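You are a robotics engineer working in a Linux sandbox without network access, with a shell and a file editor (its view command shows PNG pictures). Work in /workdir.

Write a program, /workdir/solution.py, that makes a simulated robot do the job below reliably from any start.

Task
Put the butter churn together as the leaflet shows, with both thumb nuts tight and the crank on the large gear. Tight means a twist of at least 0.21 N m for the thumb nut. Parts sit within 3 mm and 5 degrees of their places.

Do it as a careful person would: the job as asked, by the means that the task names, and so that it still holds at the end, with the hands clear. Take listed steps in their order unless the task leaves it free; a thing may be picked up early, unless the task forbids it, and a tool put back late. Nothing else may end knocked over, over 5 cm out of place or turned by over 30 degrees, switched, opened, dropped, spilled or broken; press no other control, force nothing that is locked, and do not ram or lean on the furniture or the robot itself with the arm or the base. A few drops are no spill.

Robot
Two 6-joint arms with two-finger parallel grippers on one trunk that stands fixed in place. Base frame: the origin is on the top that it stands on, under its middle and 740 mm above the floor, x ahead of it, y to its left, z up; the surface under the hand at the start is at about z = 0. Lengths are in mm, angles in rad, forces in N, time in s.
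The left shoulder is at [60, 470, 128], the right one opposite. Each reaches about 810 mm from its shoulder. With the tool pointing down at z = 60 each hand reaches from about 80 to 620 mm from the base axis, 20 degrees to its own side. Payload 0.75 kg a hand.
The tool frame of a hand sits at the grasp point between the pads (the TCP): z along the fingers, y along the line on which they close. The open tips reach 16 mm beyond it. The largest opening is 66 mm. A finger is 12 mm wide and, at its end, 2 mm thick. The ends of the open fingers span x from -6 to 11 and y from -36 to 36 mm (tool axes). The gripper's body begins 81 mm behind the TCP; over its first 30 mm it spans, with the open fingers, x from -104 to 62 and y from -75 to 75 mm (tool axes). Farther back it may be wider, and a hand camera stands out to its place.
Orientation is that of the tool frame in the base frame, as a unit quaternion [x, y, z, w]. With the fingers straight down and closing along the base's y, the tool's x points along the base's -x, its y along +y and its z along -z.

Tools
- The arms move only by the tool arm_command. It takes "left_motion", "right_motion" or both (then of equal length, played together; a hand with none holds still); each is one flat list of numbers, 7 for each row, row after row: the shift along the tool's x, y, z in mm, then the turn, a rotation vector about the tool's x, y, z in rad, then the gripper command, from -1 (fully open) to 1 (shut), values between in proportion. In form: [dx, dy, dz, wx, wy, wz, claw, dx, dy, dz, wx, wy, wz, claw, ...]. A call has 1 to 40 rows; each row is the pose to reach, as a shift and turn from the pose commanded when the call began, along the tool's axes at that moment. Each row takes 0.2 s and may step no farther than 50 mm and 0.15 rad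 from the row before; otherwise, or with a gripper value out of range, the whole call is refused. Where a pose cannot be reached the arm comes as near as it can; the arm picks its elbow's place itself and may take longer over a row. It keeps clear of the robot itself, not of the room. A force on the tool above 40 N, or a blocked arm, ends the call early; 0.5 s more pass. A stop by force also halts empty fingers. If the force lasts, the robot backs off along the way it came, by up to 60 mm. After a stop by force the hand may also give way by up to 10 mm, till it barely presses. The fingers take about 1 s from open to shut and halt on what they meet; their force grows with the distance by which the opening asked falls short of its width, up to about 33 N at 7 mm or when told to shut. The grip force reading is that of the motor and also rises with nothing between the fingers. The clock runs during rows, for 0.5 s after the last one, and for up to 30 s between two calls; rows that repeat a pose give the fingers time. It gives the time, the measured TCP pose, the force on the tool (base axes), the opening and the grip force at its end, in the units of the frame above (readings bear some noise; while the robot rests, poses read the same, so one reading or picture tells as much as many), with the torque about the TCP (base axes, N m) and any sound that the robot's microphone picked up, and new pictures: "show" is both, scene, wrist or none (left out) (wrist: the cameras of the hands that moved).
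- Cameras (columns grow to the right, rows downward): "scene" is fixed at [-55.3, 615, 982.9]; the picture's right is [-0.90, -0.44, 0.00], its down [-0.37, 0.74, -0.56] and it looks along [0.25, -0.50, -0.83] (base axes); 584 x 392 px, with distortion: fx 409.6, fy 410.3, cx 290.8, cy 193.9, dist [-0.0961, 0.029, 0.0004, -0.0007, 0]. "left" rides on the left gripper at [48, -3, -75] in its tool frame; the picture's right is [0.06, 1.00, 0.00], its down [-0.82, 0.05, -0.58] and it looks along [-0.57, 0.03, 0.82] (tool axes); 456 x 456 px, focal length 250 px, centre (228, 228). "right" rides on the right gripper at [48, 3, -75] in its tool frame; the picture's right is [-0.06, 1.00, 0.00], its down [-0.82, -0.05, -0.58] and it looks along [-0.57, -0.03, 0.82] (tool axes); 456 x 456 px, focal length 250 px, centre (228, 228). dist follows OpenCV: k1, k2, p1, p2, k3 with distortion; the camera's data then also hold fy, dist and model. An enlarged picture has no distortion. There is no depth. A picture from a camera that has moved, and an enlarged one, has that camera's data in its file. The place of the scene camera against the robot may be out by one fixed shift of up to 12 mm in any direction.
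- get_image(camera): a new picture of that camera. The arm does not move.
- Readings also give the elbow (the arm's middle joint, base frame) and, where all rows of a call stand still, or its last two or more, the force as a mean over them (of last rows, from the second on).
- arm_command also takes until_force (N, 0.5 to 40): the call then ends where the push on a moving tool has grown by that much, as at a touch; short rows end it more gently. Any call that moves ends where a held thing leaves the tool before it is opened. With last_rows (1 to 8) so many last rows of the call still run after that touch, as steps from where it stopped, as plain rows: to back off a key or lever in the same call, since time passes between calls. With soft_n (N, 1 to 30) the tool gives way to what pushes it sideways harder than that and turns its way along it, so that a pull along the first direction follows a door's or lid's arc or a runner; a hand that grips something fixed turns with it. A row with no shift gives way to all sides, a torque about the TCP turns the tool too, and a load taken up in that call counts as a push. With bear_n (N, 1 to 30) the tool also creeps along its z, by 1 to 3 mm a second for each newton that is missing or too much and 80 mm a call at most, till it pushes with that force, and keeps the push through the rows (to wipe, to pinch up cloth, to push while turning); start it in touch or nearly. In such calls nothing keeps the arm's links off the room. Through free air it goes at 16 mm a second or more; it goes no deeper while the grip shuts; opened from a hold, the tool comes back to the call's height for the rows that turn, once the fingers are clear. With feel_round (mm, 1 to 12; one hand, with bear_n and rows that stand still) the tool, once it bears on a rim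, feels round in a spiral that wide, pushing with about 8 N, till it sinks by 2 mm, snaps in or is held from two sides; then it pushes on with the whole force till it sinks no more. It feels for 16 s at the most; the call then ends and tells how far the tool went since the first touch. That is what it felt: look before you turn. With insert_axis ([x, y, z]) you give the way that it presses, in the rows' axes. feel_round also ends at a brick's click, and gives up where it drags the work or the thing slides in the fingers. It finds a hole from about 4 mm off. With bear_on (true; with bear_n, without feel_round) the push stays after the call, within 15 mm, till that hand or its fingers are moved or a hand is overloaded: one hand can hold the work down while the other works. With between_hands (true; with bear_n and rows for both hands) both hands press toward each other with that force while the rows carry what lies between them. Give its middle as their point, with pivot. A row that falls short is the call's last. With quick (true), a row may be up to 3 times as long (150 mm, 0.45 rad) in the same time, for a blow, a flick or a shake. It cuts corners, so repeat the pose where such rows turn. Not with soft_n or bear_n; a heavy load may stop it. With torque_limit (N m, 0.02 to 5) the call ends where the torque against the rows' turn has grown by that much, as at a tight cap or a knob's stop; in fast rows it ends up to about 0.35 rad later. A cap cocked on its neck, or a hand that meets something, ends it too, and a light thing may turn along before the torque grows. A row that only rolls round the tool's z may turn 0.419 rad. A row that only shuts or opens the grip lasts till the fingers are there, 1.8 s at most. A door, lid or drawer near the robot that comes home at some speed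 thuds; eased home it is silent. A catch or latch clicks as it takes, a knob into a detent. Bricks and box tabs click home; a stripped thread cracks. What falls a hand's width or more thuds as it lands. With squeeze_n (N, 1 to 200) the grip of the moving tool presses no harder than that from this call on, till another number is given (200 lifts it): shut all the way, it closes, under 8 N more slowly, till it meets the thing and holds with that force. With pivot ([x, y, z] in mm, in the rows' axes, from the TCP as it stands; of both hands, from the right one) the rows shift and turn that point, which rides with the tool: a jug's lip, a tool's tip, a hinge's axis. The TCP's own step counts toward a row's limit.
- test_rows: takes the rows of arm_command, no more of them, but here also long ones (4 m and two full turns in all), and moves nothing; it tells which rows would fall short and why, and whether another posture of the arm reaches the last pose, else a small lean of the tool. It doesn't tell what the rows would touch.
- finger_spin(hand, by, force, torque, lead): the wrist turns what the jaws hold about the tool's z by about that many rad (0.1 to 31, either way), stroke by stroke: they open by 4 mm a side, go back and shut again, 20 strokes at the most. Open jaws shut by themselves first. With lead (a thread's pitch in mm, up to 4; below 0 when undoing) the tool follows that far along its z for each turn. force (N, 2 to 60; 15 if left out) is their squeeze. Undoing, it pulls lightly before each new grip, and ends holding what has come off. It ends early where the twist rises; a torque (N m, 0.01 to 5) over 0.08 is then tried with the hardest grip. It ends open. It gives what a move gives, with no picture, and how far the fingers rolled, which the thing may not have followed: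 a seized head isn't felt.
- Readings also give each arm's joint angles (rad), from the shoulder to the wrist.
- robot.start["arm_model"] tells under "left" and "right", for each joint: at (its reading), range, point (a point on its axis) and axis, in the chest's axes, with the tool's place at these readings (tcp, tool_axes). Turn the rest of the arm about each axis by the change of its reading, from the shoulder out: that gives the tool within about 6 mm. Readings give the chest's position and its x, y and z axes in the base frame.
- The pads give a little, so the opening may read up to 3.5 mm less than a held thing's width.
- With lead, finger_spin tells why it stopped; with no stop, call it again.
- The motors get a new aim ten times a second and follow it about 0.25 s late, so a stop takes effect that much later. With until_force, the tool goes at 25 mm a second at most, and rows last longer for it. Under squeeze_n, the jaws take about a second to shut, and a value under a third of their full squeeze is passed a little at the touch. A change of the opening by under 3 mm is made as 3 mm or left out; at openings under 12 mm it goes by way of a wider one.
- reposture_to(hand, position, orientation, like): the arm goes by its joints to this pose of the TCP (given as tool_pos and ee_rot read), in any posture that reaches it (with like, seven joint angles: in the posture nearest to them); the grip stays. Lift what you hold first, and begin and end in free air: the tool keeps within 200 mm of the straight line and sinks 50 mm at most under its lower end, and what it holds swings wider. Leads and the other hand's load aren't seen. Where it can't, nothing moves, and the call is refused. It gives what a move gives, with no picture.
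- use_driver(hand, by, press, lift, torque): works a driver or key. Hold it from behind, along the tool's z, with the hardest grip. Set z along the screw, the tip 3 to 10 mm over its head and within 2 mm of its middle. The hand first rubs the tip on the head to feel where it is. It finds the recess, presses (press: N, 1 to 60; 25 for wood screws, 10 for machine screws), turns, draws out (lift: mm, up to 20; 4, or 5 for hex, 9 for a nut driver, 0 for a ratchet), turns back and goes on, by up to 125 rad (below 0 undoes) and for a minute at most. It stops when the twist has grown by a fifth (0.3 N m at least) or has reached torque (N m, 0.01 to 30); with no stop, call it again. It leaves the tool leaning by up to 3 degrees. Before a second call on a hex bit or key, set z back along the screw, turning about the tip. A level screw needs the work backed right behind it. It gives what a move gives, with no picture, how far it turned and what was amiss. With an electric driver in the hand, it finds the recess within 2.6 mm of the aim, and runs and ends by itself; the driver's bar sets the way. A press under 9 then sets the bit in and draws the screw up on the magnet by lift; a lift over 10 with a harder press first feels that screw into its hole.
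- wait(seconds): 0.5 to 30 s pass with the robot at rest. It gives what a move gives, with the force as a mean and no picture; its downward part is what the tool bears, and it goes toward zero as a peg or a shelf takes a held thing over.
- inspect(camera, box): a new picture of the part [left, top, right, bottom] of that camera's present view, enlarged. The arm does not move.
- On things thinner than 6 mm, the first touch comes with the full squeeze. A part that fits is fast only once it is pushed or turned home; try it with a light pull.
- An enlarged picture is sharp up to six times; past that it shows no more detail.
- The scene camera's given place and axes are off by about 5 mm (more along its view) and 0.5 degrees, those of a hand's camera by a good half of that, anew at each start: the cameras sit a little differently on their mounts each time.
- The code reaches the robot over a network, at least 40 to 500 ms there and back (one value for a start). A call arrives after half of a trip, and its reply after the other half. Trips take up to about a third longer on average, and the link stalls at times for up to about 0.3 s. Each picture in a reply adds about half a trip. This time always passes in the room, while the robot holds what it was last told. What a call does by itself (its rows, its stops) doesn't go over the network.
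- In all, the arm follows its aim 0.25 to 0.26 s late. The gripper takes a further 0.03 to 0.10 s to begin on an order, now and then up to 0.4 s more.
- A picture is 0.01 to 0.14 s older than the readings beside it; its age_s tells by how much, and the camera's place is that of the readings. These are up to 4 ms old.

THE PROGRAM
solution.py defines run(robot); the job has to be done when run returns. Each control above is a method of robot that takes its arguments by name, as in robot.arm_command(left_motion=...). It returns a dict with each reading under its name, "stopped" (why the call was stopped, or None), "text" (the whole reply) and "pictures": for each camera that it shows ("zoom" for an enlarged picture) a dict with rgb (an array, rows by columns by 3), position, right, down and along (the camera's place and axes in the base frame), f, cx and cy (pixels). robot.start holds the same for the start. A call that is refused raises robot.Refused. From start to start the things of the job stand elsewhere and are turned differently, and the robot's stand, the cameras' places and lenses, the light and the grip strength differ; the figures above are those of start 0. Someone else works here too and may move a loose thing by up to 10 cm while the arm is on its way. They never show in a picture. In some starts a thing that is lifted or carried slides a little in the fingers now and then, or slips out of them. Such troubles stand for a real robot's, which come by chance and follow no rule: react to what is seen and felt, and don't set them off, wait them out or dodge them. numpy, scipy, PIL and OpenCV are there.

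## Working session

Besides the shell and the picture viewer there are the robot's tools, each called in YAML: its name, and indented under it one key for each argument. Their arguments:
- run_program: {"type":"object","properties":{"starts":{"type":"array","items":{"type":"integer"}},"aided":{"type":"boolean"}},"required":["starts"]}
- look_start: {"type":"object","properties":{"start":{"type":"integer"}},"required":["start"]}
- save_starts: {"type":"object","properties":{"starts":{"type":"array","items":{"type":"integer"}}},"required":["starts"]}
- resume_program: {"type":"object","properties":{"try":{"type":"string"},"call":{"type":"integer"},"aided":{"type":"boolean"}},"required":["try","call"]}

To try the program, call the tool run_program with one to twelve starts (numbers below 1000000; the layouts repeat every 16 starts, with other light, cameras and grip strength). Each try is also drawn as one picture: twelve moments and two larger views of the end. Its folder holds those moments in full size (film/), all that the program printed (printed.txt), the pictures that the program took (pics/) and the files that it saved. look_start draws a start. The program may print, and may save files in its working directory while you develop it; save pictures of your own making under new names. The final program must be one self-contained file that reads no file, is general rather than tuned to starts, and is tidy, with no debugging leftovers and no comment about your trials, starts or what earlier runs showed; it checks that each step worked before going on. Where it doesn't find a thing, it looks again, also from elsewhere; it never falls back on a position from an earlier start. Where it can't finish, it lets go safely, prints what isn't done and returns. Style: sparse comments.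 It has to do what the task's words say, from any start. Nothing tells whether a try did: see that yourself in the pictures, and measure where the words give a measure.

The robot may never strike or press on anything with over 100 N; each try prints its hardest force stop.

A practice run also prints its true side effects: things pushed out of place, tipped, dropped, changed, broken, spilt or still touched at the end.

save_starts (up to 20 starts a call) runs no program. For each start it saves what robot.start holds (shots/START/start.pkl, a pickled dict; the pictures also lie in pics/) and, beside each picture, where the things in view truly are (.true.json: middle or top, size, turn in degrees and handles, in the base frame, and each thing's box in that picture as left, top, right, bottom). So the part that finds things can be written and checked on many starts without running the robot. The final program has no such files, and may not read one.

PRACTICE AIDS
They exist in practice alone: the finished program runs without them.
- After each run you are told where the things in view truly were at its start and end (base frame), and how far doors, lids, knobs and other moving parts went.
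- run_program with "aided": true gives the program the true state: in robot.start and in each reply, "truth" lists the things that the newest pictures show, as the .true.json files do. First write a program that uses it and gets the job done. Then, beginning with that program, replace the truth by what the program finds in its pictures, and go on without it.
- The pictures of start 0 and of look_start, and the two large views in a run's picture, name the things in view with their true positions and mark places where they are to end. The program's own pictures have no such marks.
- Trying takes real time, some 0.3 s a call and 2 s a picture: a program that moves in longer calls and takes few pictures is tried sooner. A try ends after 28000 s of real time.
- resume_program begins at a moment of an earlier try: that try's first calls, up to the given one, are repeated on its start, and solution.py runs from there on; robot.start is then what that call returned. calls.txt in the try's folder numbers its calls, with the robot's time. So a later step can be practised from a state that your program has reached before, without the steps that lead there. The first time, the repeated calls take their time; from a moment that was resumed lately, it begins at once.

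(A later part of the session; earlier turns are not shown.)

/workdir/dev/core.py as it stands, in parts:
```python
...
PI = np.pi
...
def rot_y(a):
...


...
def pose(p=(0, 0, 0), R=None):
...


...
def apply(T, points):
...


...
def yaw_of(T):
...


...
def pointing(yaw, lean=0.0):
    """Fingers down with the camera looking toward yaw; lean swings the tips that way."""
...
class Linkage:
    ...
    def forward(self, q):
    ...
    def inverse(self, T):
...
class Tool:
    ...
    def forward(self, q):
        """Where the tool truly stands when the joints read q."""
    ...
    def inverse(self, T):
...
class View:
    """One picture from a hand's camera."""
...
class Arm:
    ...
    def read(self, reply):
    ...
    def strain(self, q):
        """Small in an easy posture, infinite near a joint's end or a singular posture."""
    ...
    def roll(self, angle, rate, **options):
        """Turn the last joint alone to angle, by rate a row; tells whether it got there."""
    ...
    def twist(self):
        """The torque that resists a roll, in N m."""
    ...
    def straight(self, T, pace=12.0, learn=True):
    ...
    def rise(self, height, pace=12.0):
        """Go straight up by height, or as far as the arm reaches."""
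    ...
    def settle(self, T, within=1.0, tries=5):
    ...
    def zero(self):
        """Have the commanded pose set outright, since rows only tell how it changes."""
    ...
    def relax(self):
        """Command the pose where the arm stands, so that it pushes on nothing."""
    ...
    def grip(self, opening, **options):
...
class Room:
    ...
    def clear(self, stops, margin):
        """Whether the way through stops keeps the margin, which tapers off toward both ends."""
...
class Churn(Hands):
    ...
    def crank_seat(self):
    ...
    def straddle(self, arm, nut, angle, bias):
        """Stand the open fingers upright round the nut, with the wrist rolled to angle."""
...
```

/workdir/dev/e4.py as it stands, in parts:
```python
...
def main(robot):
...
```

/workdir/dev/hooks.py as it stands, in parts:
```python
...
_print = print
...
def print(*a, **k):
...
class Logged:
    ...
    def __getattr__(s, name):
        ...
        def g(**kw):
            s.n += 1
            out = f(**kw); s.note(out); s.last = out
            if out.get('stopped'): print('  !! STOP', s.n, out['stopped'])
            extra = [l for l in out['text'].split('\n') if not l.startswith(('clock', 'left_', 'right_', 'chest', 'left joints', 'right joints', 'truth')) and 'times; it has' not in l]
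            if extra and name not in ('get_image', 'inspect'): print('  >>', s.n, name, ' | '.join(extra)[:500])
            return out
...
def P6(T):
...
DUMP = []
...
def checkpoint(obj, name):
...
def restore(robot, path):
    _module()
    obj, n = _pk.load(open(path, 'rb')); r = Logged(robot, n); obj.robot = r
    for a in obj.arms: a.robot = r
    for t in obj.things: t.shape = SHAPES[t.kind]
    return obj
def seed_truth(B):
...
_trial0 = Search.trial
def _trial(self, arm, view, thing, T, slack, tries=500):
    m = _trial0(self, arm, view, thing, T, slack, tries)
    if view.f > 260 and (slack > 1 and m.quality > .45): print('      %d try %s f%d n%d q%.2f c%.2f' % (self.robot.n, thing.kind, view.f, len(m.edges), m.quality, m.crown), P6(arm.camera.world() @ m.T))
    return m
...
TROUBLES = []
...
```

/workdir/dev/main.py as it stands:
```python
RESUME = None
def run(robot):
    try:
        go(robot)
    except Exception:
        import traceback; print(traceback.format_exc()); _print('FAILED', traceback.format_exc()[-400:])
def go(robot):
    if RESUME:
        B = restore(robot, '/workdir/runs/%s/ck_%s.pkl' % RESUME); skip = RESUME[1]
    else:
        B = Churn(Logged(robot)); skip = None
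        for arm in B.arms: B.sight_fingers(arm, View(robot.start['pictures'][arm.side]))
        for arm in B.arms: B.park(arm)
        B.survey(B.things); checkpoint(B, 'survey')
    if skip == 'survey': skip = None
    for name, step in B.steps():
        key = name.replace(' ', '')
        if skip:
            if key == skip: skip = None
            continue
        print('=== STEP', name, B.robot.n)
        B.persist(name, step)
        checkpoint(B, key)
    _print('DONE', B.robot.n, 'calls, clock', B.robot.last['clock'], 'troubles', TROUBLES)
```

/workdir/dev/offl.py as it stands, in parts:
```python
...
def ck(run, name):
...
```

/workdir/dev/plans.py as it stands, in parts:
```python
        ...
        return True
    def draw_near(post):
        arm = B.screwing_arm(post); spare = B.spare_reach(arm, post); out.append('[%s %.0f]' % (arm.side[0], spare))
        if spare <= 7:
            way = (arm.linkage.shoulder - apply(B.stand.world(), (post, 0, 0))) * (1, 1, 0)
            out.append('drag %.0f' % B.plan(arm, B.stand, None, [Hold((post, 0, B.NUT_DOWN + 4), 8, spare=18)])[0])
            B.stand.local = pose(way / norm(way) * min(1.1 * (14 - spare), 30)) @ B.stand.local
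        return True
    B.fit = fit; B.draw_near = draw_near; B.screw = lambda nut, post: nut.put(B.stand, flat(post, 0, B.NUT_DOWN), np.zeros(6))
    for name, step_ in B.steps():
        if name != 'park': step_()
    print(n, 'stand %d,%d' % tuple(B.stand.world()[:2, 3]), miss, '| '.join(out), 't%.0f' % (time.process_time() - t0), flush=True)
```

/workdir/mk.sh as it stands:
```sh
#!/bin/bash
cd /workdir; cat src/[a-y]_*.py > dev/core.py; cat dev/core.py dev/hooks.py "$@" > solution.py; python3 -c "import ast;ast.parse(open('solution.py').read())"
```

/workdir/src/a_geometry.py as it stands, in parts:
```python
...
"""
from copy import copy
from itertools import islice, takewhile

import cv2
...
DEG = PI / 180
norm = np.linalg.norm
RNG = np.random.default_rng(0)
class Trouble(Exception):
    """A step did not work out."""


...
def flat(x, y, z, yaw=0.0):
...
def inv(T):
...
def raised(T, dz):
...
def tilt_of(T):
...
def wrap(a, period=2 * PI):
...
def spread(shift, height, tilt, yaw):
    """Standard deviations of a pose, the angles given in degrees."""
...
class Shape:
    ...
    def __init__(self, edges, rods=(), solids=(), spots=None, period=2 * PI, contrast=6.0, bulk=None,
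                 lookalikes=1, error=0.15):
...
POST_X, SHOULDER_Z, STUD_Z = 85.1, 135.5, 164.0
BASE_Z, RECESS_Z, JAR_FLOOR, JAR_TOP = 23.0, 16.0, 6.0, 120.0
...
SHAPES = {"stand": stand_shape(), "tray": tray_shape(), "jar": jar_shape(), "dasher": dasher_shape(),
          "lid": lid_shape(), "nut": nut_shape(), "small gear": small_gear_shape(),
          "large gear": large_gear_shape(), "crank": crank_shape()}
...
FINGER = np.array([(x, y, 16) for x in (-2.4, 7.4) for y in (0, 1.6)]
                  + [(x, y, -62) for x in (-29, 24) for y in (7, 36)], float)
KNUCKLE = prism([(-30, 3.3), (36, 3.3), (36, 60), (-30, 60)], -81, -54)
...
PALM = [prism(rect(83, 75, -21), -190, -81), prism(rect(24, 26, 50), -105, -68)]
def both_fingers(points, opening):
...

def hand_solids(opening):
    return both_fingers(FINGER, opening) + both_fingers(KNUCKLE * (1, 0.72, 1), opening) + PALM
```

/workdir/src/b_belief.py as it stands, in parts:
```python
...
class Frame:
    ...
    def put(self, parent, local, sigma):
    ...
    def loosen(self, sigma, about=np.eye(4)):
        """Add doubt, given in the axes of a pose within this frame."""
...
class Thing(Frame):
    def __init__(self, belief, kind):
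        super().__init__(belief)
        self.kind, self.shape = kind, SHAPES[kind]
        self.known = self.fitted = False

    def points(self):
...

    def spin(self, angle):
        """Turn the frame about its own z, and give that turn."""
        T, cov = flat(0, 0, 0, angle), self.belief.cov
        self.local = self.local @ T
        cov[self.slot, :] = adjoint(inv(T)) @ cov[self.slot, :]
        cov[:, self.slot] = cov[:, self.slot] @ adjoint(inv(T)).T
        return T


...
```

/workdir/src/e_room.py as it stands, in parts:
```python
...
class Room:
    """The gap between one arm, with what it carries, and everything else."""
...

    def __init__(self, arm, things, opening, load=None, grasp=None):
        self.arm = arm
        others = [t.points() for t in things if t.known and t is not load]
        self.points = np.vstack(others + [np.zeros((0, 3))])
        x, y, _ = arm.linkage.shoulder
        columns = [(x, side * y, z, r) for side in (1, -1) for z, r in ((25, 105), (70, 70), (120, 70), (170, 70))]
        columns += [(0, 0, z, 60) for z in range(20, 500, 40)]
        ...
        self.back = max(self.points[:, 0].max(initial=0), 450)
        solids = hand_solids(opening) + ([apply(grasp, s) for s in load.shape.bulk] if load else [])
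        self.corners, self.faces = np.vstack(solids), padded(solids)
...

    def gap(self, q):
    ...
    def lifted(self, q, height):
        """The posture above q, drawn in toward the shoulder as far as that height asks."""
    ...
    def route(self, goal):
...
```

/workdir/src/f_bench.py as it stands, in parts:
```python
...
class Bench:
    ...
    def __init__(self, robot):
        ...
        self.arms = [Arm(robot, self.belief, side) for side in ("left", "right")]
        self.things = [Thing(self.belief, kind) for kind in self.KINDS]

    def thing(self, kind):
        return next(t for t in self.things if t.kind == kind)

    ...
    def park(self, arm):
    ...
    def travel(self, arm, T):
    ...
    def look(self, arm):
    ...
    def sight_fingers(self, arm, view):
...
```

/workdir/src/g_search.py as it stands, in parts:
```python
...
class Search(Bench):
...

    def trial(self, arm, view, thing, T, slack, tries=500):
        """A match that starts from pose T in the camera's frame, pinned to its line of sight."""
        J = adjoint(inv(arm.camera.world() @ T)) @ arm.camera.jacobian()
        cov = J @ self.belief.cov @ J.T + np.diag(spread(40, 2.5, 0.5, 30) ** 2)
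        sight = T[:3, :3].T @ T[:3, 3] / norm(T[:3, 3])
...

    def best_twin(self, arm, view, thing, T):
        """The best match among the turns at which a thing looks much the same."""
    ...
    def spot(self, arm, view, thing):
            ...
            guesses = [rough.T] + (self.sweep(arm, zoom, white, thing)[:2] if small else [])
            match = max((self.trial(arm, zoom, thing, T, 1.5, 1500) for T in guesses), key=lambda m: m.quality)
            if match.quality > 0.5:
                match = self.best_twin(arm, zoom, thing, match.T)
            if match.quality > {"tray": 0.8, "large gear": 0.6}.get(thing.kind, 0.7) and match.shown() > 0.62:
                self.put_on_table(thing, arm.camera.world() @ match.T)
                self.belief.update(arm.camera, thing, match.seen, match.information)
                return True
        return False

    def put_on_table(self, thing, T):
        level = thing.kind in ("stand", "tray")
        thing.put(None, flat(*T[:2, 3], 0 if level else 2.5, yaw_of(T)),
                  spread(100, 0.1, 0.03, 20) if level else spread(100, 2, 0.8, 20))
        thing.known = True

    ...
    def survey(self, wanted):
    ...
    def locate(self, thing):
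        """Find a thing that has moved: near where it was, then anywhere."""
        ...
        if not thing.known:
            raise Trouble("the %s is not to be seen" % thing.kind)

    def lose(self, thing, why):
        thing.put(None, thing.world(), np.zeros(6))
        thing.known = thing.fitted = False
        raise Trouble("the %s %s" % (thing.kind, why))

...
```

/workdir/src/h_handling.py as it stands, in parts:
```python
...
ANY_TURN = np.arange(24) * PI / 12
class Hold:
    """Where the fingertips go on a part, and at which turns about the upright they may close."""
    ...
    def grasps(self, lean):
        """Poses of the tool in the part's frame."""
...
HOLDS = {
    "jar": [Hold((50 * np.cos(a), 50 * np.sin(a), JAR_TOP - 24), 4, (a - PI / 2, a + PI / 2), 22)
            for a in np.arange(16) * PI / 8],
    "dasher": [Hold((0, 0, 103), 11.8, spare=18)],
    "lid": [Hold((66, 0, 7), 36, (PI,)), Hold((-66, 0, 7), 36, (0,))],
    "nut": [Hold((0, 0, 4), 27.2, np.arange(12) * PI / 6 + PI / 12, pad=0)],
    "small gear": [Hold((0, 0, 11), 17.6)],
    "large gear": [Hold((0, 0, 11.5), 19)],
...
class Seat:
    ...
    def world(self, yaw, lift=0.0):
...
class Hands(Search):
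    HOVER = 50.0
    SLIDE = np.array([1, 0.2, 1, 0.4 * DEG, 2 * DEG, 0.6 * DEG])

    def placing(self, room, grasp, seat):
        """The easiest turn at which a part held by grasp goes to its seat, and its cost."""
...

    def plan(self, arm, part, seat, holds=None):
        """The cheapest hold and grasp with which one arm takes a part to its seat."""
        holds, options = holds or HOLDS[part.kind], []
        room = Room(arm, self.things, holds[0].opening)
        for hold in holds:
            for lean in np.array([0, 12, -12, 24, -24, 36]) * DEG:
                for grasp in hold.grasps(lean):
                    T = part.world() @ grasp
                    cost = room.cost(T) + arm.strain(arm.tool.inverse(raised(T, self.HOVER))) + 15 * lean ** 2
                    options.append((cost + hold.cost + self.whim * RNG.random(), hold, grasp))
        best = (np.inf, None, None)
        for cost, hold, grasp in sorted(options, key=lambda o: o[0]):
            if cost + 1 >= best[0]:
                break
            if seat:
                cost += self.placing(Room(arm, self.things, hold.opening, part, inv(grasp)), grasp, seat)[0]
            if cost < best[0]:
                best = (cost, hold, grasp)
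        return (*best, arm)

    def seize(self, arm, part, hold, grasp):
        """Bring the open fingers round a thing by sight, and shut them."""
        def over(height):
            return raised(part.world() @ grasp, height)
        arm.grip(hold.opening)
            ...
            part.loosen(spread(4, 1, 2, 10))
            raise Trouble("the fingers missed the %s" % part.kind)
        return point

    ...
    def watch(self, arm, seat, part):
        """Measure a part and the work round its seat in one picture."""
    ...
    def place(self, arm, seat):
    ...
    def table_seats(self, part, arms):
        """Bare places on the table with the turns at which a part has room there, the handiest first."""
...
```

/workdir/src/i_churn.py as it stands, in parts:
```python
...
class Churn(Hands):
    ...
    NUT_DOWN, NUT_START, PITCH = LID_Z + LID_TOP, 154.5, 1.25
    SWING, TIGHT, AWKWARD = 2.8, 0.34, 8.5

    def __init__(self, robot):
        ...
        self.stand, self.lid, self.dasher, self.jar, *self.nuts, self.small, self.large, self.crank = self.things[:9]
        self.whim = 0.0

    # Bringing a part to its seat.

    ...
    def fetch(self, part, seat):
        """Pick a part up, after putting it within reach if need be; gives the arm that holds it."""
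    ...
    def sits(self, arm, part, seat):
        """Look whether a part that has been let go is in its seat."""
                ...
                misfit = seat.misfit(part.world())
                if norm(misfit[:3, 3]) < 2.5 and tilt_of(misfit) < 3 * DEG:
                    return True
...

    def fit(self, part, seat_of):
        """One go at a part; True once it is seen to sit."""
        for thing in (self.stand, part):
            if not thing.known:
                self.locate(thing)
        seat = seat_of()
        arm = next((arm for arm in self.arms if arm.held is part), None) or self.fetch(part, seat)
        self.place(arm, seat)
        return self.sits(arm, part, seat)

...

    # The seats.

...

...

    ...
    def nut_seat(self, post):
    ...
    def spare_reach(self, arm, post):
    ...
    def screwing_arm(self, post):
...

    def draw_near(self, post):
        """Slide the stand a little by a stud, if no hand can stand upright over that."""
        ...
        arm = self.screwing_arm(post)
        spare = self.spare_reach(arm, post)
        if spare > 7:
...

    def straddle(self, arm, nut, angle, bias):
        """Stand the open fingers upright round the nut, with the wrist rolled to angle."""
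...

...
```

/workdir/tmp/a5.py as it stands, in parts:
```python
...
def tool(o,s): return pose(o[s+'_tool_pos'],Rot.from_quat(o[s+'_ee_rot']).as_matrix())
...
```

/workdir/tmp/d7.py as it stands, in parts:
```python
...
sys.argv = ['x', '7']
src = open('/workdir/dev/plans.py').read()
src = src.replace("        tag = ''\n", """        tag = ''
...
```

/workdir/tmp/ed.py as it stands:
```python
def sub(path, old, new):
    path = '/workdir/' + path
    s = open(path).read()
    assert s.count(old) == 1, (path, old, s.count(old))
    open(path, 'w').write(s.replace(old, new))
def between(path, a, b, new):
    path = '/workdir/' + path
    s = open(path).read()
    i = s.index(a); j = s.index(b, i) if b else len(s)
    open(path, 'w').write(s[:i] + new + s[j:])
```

```bash
cd /workdir && cat > tmp/e.py <<'EOF'
exec(open('/workdir/tmp/ed.py').read())
# small gear holds
sub('src/h_handling.py', '''    "small gear": [Hold((0, 0, 11), 17.6)],''',
 '''    "small gear": [Hold((0, 0, 11.5), 15.5, ANY_TURN[::6], 17), Hold((0, 0, 11.5), 20.5, ANY_TURN[3::6], 12, cost=2)],''')
# closing sweep
sub('src/a_geometry.py', '''def hand_solids(opening):
    return both_fingers(FINGER, opening) + both_fingers(KNUCKLE * (1, 0.72, 1), opening) + PALM
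''', '''def hand_solids(opening, stroke=0.0):
    """The fingers, with the space they sweep in closing by stroke, then the knuckles and the palm."""
    swept = np.vstack([FINGER, FINGER - (0, stroke / 2, 0)])
    return both_fingers(swept, opening) + both_fingers(KNUCKLE * (1, 0.72, 1), opening) + PALM
''')
sub('src/e_room.py', "def __init__(self, arm, things, opening, load=None, grasp=None):", "def __init__(self, arm, things, opening, load=None, grasp=None, stroke=0.0):")
sub('src/e_room.py', "solids = hand_solids(opening) + (", "solids = hand_solids(opening, stroke) + (")
between('src/h_handling.py', '    def plan(self', '    def seize(self', '''    def plan(self, arm, part, seat, holds=None):
        """The cheapest hold and grasp with which one arm takes a part to its seat."""
        holds, options = holds or HOLDS[part.kind], []
        room, others = Room(arm, self.things, holds[0].opening), [t for t in self.things if t is not part]
        for hold in holds:
            for lean in np.array([0, 12, -12, 24, -24, 36]) * DEG:
                for grasp in hold.grasps(lean):
                    T = part.world() @ grasp
                    cost = room.cost(T) + 15 * lean ** 2 + hold.cost + self.whim * RNG.random()
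                    if cost < np.inf:
                        options.append((cost + room.cost(raised(T, self.HOVER), 4), hold, grasp))
        best = (np.inf, None, None)
        for cost, hold, grasp in sorted(options, key=lambda o: o[0]):
            if cost + 1 >= best[0]:
                break
            closing = Room(arm, others, hold.opening, stroke=hold.opening - hold.width)
            cost += closing.cost(part.world() @ grasp) - arm.strain(arm.tool.inverse(part.world() @ grasp))
            if seat and cost < best[0]:
                cost += self.placing(Room(arm, self.things, hold.opening, part, inv(grasp)), grasp, seat)[0]
            if cost < best[0]:
                best = (cost, hold, grasp)
        return (*best, arm)

''')
EOF
python3 tmp/e.py; ./mk.sh dev/main.py; cat > tmp/t1.py <<'EOF'
exec(open('/workdir/dev/offl.py').read())
B = ck('024_start1', 'largegear'); B.robot.n = 0
arm = B.arms[0]; seat = B.crank_seat()
cost, hold, grasp, _ = B.plan(arm, B.crank, seat)
arm.width = hold.opening
room = B.room(arm)
T = raised(B.crank.world() @ grasp, 50); q = arm.tool.inverse(T)
print(P6(B.crank.world()), T[:3, 3], q, room.gap(q), room.gap(arm.tool.q))
for h in range(0, 300, 30):
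    qq = room.lifted(q, T[2, 3] + h); print(h, arm.tool.forward(qq)[:3, 3], room.gap(qq), arm.strain(qq))
import time; t = time.time()
try: print(room.route(q))
except Trouble: pass
print(time.time() - t)
EOF
python3 tmp/t1.py
```

```text
  [plan] 0 left crank cost 7.4 lean 24 yaw -120
(129.0 -155.3 -1.2 | -0.1 -0.8 yaw 165.1) [ 106.32 -145.49   84.58] [-1.41  0.79  0.89 -0.28  1.2   0.74] 22.184514951565347 21.773905000202262
0 [ 106.32 -145.49   84.58] 22.184515121873588 0.6316769840541873
30 [ 106.32 -145.49  114.58] 22.958239949012935 0.6163314357975505
60 [ 106.32 -145.49  144.58] 23.014873800341306 0.7803098732470758
90 [ 106.32 -145.49  174.58] 23.071507663443754 1.6078412780430669
120 [ 105.39 -133.18  204.58] 16.18101093435331 1.8751641087830373
150 [ 103.54 -108.56  234.58] 2.343383698567038 0.9234414752993341
180 [102.61 -96.25 264.58] -4.547112963463206 1.2836185509533824
210 [100.76 -71.63 294.58] -18.15820553568979 0.9983591943861844
240 [ 99.83 -59.32 324.58] -25.0487022500514 3.0831365853000063
270 [ 97.06 -22.39 354.58] -26.909525276950887 1.0476727359956735
[array([-0.7 , -0.11,  1.72, -0.01,  1.57, -0.04]), array([-1.41,  0.81,  0.58, -0.26,  1.47,  0.66]), array([-1.41,  0.79,  0.89, -0.28,  1.2 ,  0.74])]
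0.0654916763305664
```

```bash
cd /workdir && grep CHECKPOINT runs/024_start3/log.txt; cat > dev/e16.py <<'EOF'
def run(robot):
    B = restore(robot, '/workdir/runs/024_start3/ck_screw1.pkl')
    arm, nut = B.arms[0], B.nuts[1]
    R = pointing(yaw_of(arm.tool.world() @ pose(R=rot_y(PI))))
    arm.straight(pose(apply(nut.world(), (0, 0, 21)), R), 5)
    for a in np.arange(-0.9, 0.9, 5 * DEG):
        B.straddle(arm, nut, a, 0)
        rel = yaw_of(inv(nut.world()) @ arm.tool.world() @ pose(R=rot_y(PI))) / DEG
        arm.grip(0, squeeze_n=200)
        _print('rel %.1f nut %.1f w %.1f twist %.2f' % (rel, yaw_of(nut.local) / DEG, arm.width, arm.twist()))
        arm.grip(38)
EOF
./mk.sh dev/e16.py
```

```text
== CHECKPOINT survey call 45
== CHECKPOINT jar call 81
== CHECKPOINT dasher call 118
== CHECKPOINT lid call 162
== CHECKPOINT prepare call 162
== CHECKPOINT reach0 call 162
== CHECKPOINT nut0 call 195
== CHECKPOINT screw0 call 282
== CHECKPOINT reach1 call 282
== CHECKPOINT nut1 call 317
== CHECKPOINT screw1 call 477
== CHECKPOINT loosen call 477
== CHECKPOINT smallgear call 530
```

resume_program:
  try: "024_start3"
  call: 477

```text
start 3: the program ran to its end; ended at 1055 s after 154 calls; force stops 0; side effects: none; picture: runs/026_start3/film.png
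truly, at the start (base frame, mm): churn stand middle [299.0, 58.0, 82.0], turned 95.0 degrees; churn jar middle [305.0, 278.0, 64.0], turned -149.0 degrees; churn dasher middle [236.0, 405.0, 77.0], turned -86.0 degrees; churn lid middle [380.0, -290.0, 22.0], turned -90.0 degrees; small gear middle [288.0, -300.0, 14.0], turned -13.0 degrees; large gear middle [248.0, -215.0, 22.0], turned -90.0 degrees; churn crank middle [134.0, -249.0, 22.0], turned 136.0 degrees; thumb nut middle [379.0, 412.0, 12.0], turned -132.0 degrees; thumb nut middle [293.0, -355.0, 12.0], turned 90.0 degrees; churn leaflet middle [559.0, 22.0, 133.0], turned -90.0 degrees; grey prep tray middle [318.0, -290.0, 6.0], turned -90.0 degrees; teal prep tray middle [295.0, 348.0, 6.0], turned -86.0 degrees; napkin middle [276.0, -584.0, 18.0], its own corners [[254.0, -585.0, 1.0], [209.0, -657.0, 1.0], [303.0, -586.0, 1.0], [311.0, -460.0, 3.0]], 23% lying open
truly, at the end (base frame, mm): churn stand middle [296.0, 58.0, 82.0], turned 96.0 degrees; churn jar middle [296.0, 57.0, 76.0], turned -144.0 degrees; churn dasher middle [297.0, 58.0, 95.0], turned -115.0 degrees; churn lid middle [296.0, 58.0, 148.0], turned -84.0 degrees; small gear middle [288.0, -300.0, 14.0], turned -13.0 degrees; large gear middle [248.0, -215.0, 22.0], turned -90.0 degrees; churn crank middle [134.0, -249.0, 22.0], turned 136.0 degrees; thumb nut middle [287.0, 142.0, 155.0], turned 152.0 degrees; thumb nut middle [304.0, -27.0, 155.0], turned 108.0 degrees; teal prep tray middle [295.0, 348.0, 6.0], turned -86.0 degrees; churn leaflet middle [559.0, 22.0, 133.0], turned -90.0 degrees; napkin middle [276.0, -584.0, 18.0], its own corners [[254.0, -585.0, 1.0], [209.0, -657.0, 1.0], [303.0, -586.0, 1.0],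 [311.0, -460.0, 3.0]], 23% lying open; grey prep tray middle [318.0, -290.0, 6.0], turned -90.0 degrees
rel 82.9 nut -4.0 w 24.8 twist 0.03
rel 77.4 nut -3.5 w 25.4 twist 0.06
rel 72.6 nut -3.6 w 26.1 twist 0.10
rel 67.6 nut -3.7 w 26.7 twist 0.03
rel 62.8 nut -3.9 w 27.1 twist -0.02
rel 57.4 nut -3.8 w 27.1 twist -0.01
rel 52.8 nut -4.0 w 26.7 twist -0.06
rel 47.8 nut -3.8 w 26.1 twist 0.00
rel 42.6 nut -3.7 w 25.4 twist -0.03
rel 37.6 nut -3.7 w 24.8 twist -0.01
rel 32.3 nut -3.6 w 25.4 twist 0.03
rel 27.8 nut -3.9 w 26.1 twist 0.08
rel 23.0 nut -3.9 w 26.4 twist 0.05
rel 18.1 nut -4.1 w 27.1 twist 0.00
rel 12.9 nut -4.1 w 27.1 twist 0.02
rel 7.9 nut -4.1 w 26.7 twist -0.04
rel 2.6 nut -4.4 w 25.7 twist -0.06
rel -2.7 nut -3.7 w 25.4 twist -0.05
rel -8.0 nut -3.4 w 24.8 twist 0.00
rel -13.1 nut -3.3 w 25.4 twist 0.03
rel -17.9 nut -3.3 w 25.7 twist 0.07
```

```bash
cd /workdir && cat > tmp/e.py <<'EOF'
exec(open('/workdir/tmp/ed.py').read())
sub('src/a_geometry.py', '''    """A step did not work out."""
''', '''    """A step did not work out, but may be tried again."""


class Halt(Exception):
    """The job cannot be finished."""
''')
sub('src/a_geometry.py', "from copy import copy\n", "from copy import copy\nfrom functools import partial\n")
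sub('src/b_belief.py', "self.known = self.fitted = False\n", "self.known = self.fitted = self.strayed = False\n")
sub('src/b_belief.py', '''    def spin(self, angle):''', '''    def forget(self):
        self.put(None, self.world(), np.zeros(6))
        self.known = self.fitted = False
        self.strayed = self.kind != "stand"

    def spin(self, angle):''')
sub('src/g_search.py', '''        thing.put(None, thing.world(), np.zeros(6))
        thing.known = thing.fitted = False
''', '''        thing.forget()
''')
sub('src/g_search.py', '''np.diag(spread(40, 2.5, 0.5, 30) ** 2)''', '''np.diag((spread(40, 5, 6, 30) if askew else spread(40, 2.5, 0.5, 30)) ** 2)''')
sub('src/g_search.py', "def trial(self, arm, view, thing, T, slack, tries=500):", "def trial(self, arm, view, thing, T, slack, tries=500, askew=False):")
sub('src/g_search.py', '''            match = max((self.trial(arm, zoom, thing, T, 1.5, 1500) for T in guesses), key=lambda m: m.quality)
            if match.quality > 0.5:
                match = self.best_twin(arm, zoom, thing, match.T)
''', '''            match = max((self.trial(arm, zoom, thing, T, 1.5, 1500) for T in guesses), key=lambda m: m.quality)
            for _ in range(2 if thing.strayed and match.quality > 0.3 else 0):
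                twin = self.best_twin(arm, zoom, thing, match.T)
                match = max(twin, self.trial(arm, zoom, thing, twin.T, 1.5, 4000, True), key=lambda m: m.quality)
            if match.quality > 0.5:
                match = self.best_twin(arm, zoom, thing, match.T)
''')
sub('src/g_search.py', '''        level = thing.kind in ("stand", "tray")
        thing.put(None, flat(*T[:2, 3], 0 if level else 2.5, yaw_of(T)),
                  spread(100, 0.1, 0.03, 20) if level else spread(100, 2, 0.8, 20))
''', '''        if thing.strayed:
            thing.put(None, T, spread(100, 5, 6, 20))
        elif thing.kind in ("stand", "tray"):
            thing.put(None, flat(*T[:2, 3], 0, yaw_of(T)), spread(100, 0.1, 0.03, 20))
        else:
            thing.put(None, flat(*T[:2, 3], 2.5, yaw_of(T)), spread(100, 2, 0.8, 20))
''')
sub('src/g_search.py', '''raise Trouble("the %s is not to be seen" % thing.kind)''', '''raise Halt("the %s is not to be seen" % thing.kind)''')
sub('dev/hooks.py', '''def _trial(self, arm, view, thing, T, slack, tries=500):
    m = _trial0(self, arm, view, thing, T, slack, tries)''', '''def _trial(self, arm, view, thing, T, slack, *a):
    m = _trial0(self, arm, view, thing, T, slack, *a)''')
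sub('src/h_handling.py', '''raise Trouble("the fingers missed the %s" % part.kind)''', '''raise Trouble("the fingers missed the %s (opening %.1f)" % (part.kind, arm.width))''')

between('src/i_churn.py', '    def fit(self', '    # The seats.', '''    def fit(self, part, seat_of):
        """One go at a part; True once it is seen to sit."""
        self.find_missing()
        seat = seat_of()
        arm = next((arm for arm in self.arms if arm.held is part), None) or self.fetch(part, seat)
        self.place(arm, seat)
        return self.sits(arm, part, seat)

''')
sub('src/i_churn.py', "SWING, TIGHT, AWKWARD = 2.8, 0.34, 8.5", "SWING, FACET, TIGHT, AWKWARD = 7 * PI / 8, PI / 4, 0.34, 9.3")
sub('src/i_churn.py', '''        self.whim = 0.0
''', '''        self.posts = [-POST_X, POST_X]
''')
sub('src/h_handling.py', '''    def placing(self''', '''    whim = 0.0

    def placing(self''')
sub('src/h_handling.py', '''0.6 * DEG])

    whim''', '''0.6 * DEG])
    whim''')
sub('src/i_churn.py', "tilt_of(misfit) < 3 * DEG", "tilt_of(misfit) < 4 * DEG")
between('src/i_churn.py', '    def draw_near(self', '        spare = self.spare_reach(arm, post)', '''    def draw_near(self, k):
        """Slide the stand a little by a stud, if no hand can stand upright over that."""
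        self.find_missing()
        post = self.posts[k]
        arm = self.screwing_arm(post)
''')
between('src/i_churn.py', '    def straddle(self', None, '''    def straddle(self, arm, nut, angle):
        """Stand the open fingers upright round the nut, with the wrist rolled to angle."""
        arm.roll(angle, 0.4)
        for doubt in (1, 0.3):
            self.stand.loosen(spread(doubt, 0, 0, doubt))
            nut.loosen(spread(0, 0.4 * doubt, 0, 8 * doubt))
            if not any(self.watch(arm, self.nut_seat(nut.local[0, 3]), nut).values()):
                self.lose(self.stand, "is not where it was")
            if doubt == 1:
                upright = pointing(yaw_of(arm.tool.world() @ pose(R=rot_y(PI))))
                arm.settle(pose(apply(nut.world(), (0, 0, 21)), upright), 0.8)

    def tighten(self, arm):
        """Turn on in small steps with the hardest grip; gives the greatest twist."""
        arm.grip(0, squeeze_n=200)
        peak = 0.0
        for _ in range(28):
            if peak < self.TIGHT and arm.roll(arm.command[5] + 0.04, 0.02):
                peak = max(peak, arm.twist())
        arm.roll(arm.tool.q[5] + arm.sag[5], 0.1)
        return peak

    def screw(self, k):
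        """Run a nut down its stud stroke by stroke, and tighten it."""
        self.find_missing()
        nut, post = self.nuts[k], self.posts[k]
        arm, hold = self.screwing_arm(post), Hold((0, 0, 5), 27, spare=11, pad=0)
        arm.grip(hold.opening)
        room = self.room(arm)
        T = min((nut.world() @ grasp for grasp in hold.grasps(0)),
                key=lambda T: room.cost(T) + norm(arm.tool.inverse(T) - arm.tool.q))
        self.travel(arm, raised(T, 18))
        self.look(arm)
        self.watch(arm, self.nut_seat(post), nut)
        nut.put(self.stand, flat(post, 0, nut.local[2, 3], yaw_of(nut.local)), spread(0.2, 1, 0.5, 5))
        arm.settle(pose(apply(nut.world(), (0, 0, 34)), T[:3, :3]), 1.5)
        arm.straight(pose(apply(nut.world(), (0, 0, 21)), T[:3, :3]), 5)
        snug = False
        for _ in range(16):
            self.straddle(arm, nut, wrap(arm.tool.q[5], self.FACET) - self.FACET if snug else -self.SWING)
            left, start = nut.local[2, 3] - self.NUT_DOWN, arm.tool.q[5]
            if snug:
                twist = self.tighten(arm)
                done, snug = twist > 0.29 and left < 2, twist > 0.15
            else:
                arm.grip(0, squeeze_n=20)
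                done, snug = False, not arm.roll(self.SWING, 0.2 if left > 2.5 else 0.12, torque_limit=0.1)
            turned = arm.tool.q[5] - start
            nut.local = nut.local @ flat(0, 0, -self.PITCH * turned / (2 * PI), -turned)
            arm.grip(hold.opening)
            if done:
                arm.rise(30)
                arm.zero()
                return True
        raise Trouble("the nut does not come tight")

    # The steps.

    def begin(self):
        for arm in self.arms:
            self.park(arm)
        self.survey(self.things)
        self.things = [thing for thing in self.things if thing.known or thing.kind != "tray"]
        return True

    def fit_lid(self):
        if not self.fit(self.lid, self.lid_seat):
            return False
        shaft = flat(*self.lid.local[:2, 3], RECESS_Z + JAR_FLOOR, yaw_of(self.dasher.local))
        self.dasher.put(self.stand, shaft, spread(0.5, 0.5, 0.1, 4))
        self.posts.sort(key=lambda x: apply(self.stand.world(), (x, 0, 0))[1])
        self.nuts.sort(key=lambda nut: nut.world()[1, 3])
        return True

    def fit_nut(self, k):
        return self.fit(self.nuts[k], partial(self.nut_seat, self.posts[k]))

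    def fit_small_gear(self):
        self.dasher.loosen(spread(0.4, 0, 0, 6))
        return self.fit(self.small, self.small_seat)

    def steps(self):
        yield "find the parts", self.begin
        yield "put the jar in the stand", partial(self.fit, self.jar, self.jar_seat)
        yield "put the dasher in the jar", partial(self.fit, self.dasher, self.dasher_seat)
        yield "put the lid on", self.fit_lid
        for k, which in enumerate(("first", "second")):
            yield "reach the %s stud" % which, partial(self.draw_near, k)
            yield "put on the %s thumb nut" % which, partial(self.fit_nut, k)
            yield "tighten the %s thumb nut" % which, partial(self.screw, k)
        yield "put on the small gear", self.fit_small_gear
        yield "put on the large gear", partial(self.fit, self.large, self.large_seat)
        yield "put on the crank", partial(self.fit, self.crank, self.crank_seat)

    def recover(self):
        """After a mishap: find out what the hands still hold, and bring them clear."""
        for arm in self.arms:
            if arm.held and arm.width < 1.5:
                arm.held.forget()
                arm.held = None
            if arm.held or arm.tool.world()[2, 3] < 300:
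                arm.relax()
                if not arm.held and arm.opening == 0:
                    arm.grip(min(arm.width + 14, arm.WIDEST))
                arm.rise(40)

    def persist(self, name, attempt, goes=8):
        """Try a step till it is seen to have worked, each time a little differently."""
        mishap = False
        for go in range(goes):
            self.whim = min(go, 2)
            try:
                if mishap:
                    self.recover()
                mishap = False
                if attempt():
                    return
            except (Trouble, self.robot.Refused) as trouble:
                print("Could not yet %s: %s" % (name, trouble))
                mishap = True
        raise Halt("no try worked")

    def withdraw(self):
        """Set down whatever is still held, and bring both hands clear."""
        self.recover()
        for arm in self.arms:
            if arm.held:
                room = self.room(arm)
                seats = islice(self.table_seats(arm.held, [arm]), 60)
                seat = next((s for s in seats if self.placing(room, inv(arm.held.local), s)[0] < np.inf), None)
                if seat is None:
                    raise Trouble("there is no room to set the %s down" % arm.held.kind)
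                self.place(arm, seat)
        for arm in self.arms:
            self.park(arm)
        return True
''')
sub('src/g_search.py', '''    def lose(self''', '''    def find_missing(self):
        for thing in self.things:
            if not thing.known:
                self.locate(thing)

    def lose(self''')
sub('src/f_bench.py', '''self.KINDS]
''', '''self.KINDS]
        for arm in self.arms:
            self.sight_fingers(arm, View(robot.start["pictures"][arm.side]))
''')
open('/workdir/src/z_run.py', 'w').write('''

def run(robot):
    churn = Churn(robot)
    steps = list(churn.steps())
    try:
        while steps:
            churn.persist(*steps[0])
            del steps[0]
    except Halt as halt:
        print("Stopped, as %s. Not done: %s." % (halt, "; ".join(name for name, _ in steps)))
    try:
        churn.persist("withdraw", churn.withdraw, 4)
    except Halt:
        print("The hands could not be brought to rest.")
    if not steps:
        print("The churn is assembled.")
''')
open('/workdir/dev/main.py', 'w').write('''RESUME = None
KEYS = 'survey jar dasher lid reach0 nut0 screw0 reach1 nut1 screw1 smallgear largegear crank'.split()
def run(robot):
    try:
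        go(robot)
    except Exception:
        import traceback; print(traceback.format_exc()); _print('FAILED', TROUBLES, traceback.format_exc()[-300:])
        _pk.dump(DUMP, open('matches.pkl', 'wb'))
def go(robot):
    if RESUME:
        B = restore(robot, '/workdir/runs/%s/ck_%s.pkl' % RESUME); skip = RESUME[1]
    else:
        B = Churn(Logged(robot)); skip = None
    for key, (name, step) in zip(KEYS, B.steps()):
        if skip:
            if key == skip: skip = None
            continue
        print('=== STEP', name, B.robot.n)
        B.persist(name, step)
        checkpoint(B, key)
        if key == globals().get('STOP'): return
    B.persist('withdraw', B.withdraw, 4)
    _print('DONE', B.robot.n, 'calls, clock', B.robot.last['clock'], 'troubles', TROUBLES)
''')
sub('dev/hooks.py', "    for t in obj.things: t.shape = SHAPES[t.kind]\n", "    for t in obj.things: t.shape = SHAPES[t.kind]; t.__dict__.setdefault('strayed', False)\n")
sub('dev/hooks.py', "if not l.startswith(('clock',", "if not l.startswith(('clock',")
sub('dev/plans.py', "    def draw_near(post):\n", "    def draw_near(k):\n        post = B.posts[k]\n")
sub('dev/plans.py', "B.screw = lambda nut, post: nut.put(B.stand, flat(post, 0, B.NUT_DOWN), np.zeros(6))", "B.screw = lambda k: B.nuts[k].put(B.stand, flat(B.posts[k], 0, B.NUT_DOWN), np.zeros(6))")
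sub('dev/plans.py', "if name != 'park': step_()", "if name != 'find the parts': step_()")
EOF
python3 tmp/e.py && ./mk.sh dev/main.py && nproc && (for n in 0 4 8 12; do python3 dev/plans.py $n $((n+1)) $((n+2)) $((n+3)) > tmp/pl$n.txt 2>&1 & done; wait; cat tmp/pl0.txt tmp/pl4.txt tmp/pl8.txt tmp/pl12.txt)
```

```text
2
0 stand 296,36 [] jar l 2| das l 3 L12| lid r 4| [l 62]| nut r 4| [l 3]| drag 3| nut l 4 L12| sma r 5 L12| lar r 6 L24| cra r 6 L12 t4
1 stand 262,250 [] jar l 2| das l 3| lid l 6 L24| [l 150]| nutRELAY(r 170,30 c3) l 3| [l 262]| nut l 3| sma l 6 L24| lar l 3| cra l 7 L24 t9
2 stand 313,7 [] jar l 2| das l 4 L12| lid r 3| [r 73]| nut r 4| [l 6]| drag 3| nut l 8 L24| sma r 5 L12| lar r 3| cra r 5 t4
3 stand 299,58 [] jar l 2| das l 3| lid r 4| [r 37]| nut r 3| [l 129]| nut l 3| sma r 7 L24| lar r 6 L24| cra r 7 L12 t4
4 stand 335,-64 [] jar l 3| dasRELAY(l 170,-30 c3) r 4 L12| lid r 3| [r -3]| drag 3| nut r 4 L12| [r 80]| nut l 4 L12| sma r 4| lar r 3| cra r 5 t10
5 stand 311,-128 [] jar l 6 L24| dasRELAY(l 200,30 c2) r 3| lid r 4| [r 88]| nut r 3| [r 116]| nut l 6 L24| sma r 3| lar r 3| cra r 7 L24 t10
6 stand 283,36 [] jar l 2| das l 3| lid r 5 L12| [r 17]| nut r 4| [l 123]| nut l 3| sma r 5 L12| lar r 6 L24| cra r 6 L12 t4
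7 stand 293,128 ['nut'] jar l 2| das l 3| lidRELAY(r 230,-30 c3) l 4| [l 69]| nutRELAY(r 170,0 c3) l 4| [l 156]| nut l 4| smaRELAY(r 170,0 c4) l 4| lar r 6 L24| cra r 7 L12 t12
8 stand 393,-43 [] jar l 6 L24| dasRELAY(l 260,0 c3) r 4 L12| lid r 3| [r 51]| nut r 3| [l -8]| drag 3| nut l 4 L12| sma r 5 L12| lar r 5 L12| cra r 6 L12 t13
9 stand 358,29 [] jar l 2| das l 4 L12| lid r 4| [r 42]| nut r 3| [l 16]| nut l 4| sma r 7 L24| lar r 5 L12| cra r 6 L12 t5
10 stand 416,-23 [] jar l 4 L12| dasRELAY(l 230,0 c2) r 6 L24| lid r 4 L12| [r 29]| nut r 3| [l 12]| nut l 7 L24| sma r 6 L12| lar r 6 L24| cra r 7 L12 t12
11 stand 415,-13 [] jar l 3 L12| dasRELAY(l 230,0 c2) r 6 L24| lid r 4 L12| [r 33]| nut r 3| [l 11]| nut l 4 L12| sma r 7 L24| lar r 6 L24| cra r 8 L12 t13
12 stand 330,22 ['nut'] jar l 2| das l 3 L12| lid r 8 L24| [r -7]| drag 3| nut r 4 L12| [l 98]| nut l 4| sma r 5 L12| lar r 6 L24| cra r 7 L12 t5
13 stand 296,-18 [] jar l 2| das l 5 L24| lid r 3| [r 98]| nut r 3| [l 10]| nut l 4 L12| sma r 4| lar r 3| cra r 4 t4
14 stand 340,73 [] jar l 2| das l 3 L12| lid r 4 L12| [l 49]| nut r 4 L12| [l 49]| nut l 3| sma r 8 L24| lar r 6 L24| cra r 6 L12 t5
15 stand 318,-58 [] jar l 3| das l 6 L24| lid r 3| [r -6]| drag 3| nut r 4 L12| [r 86]| nut l 4 L12| sma r 4| lar r 3| cra r 5 t4
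```

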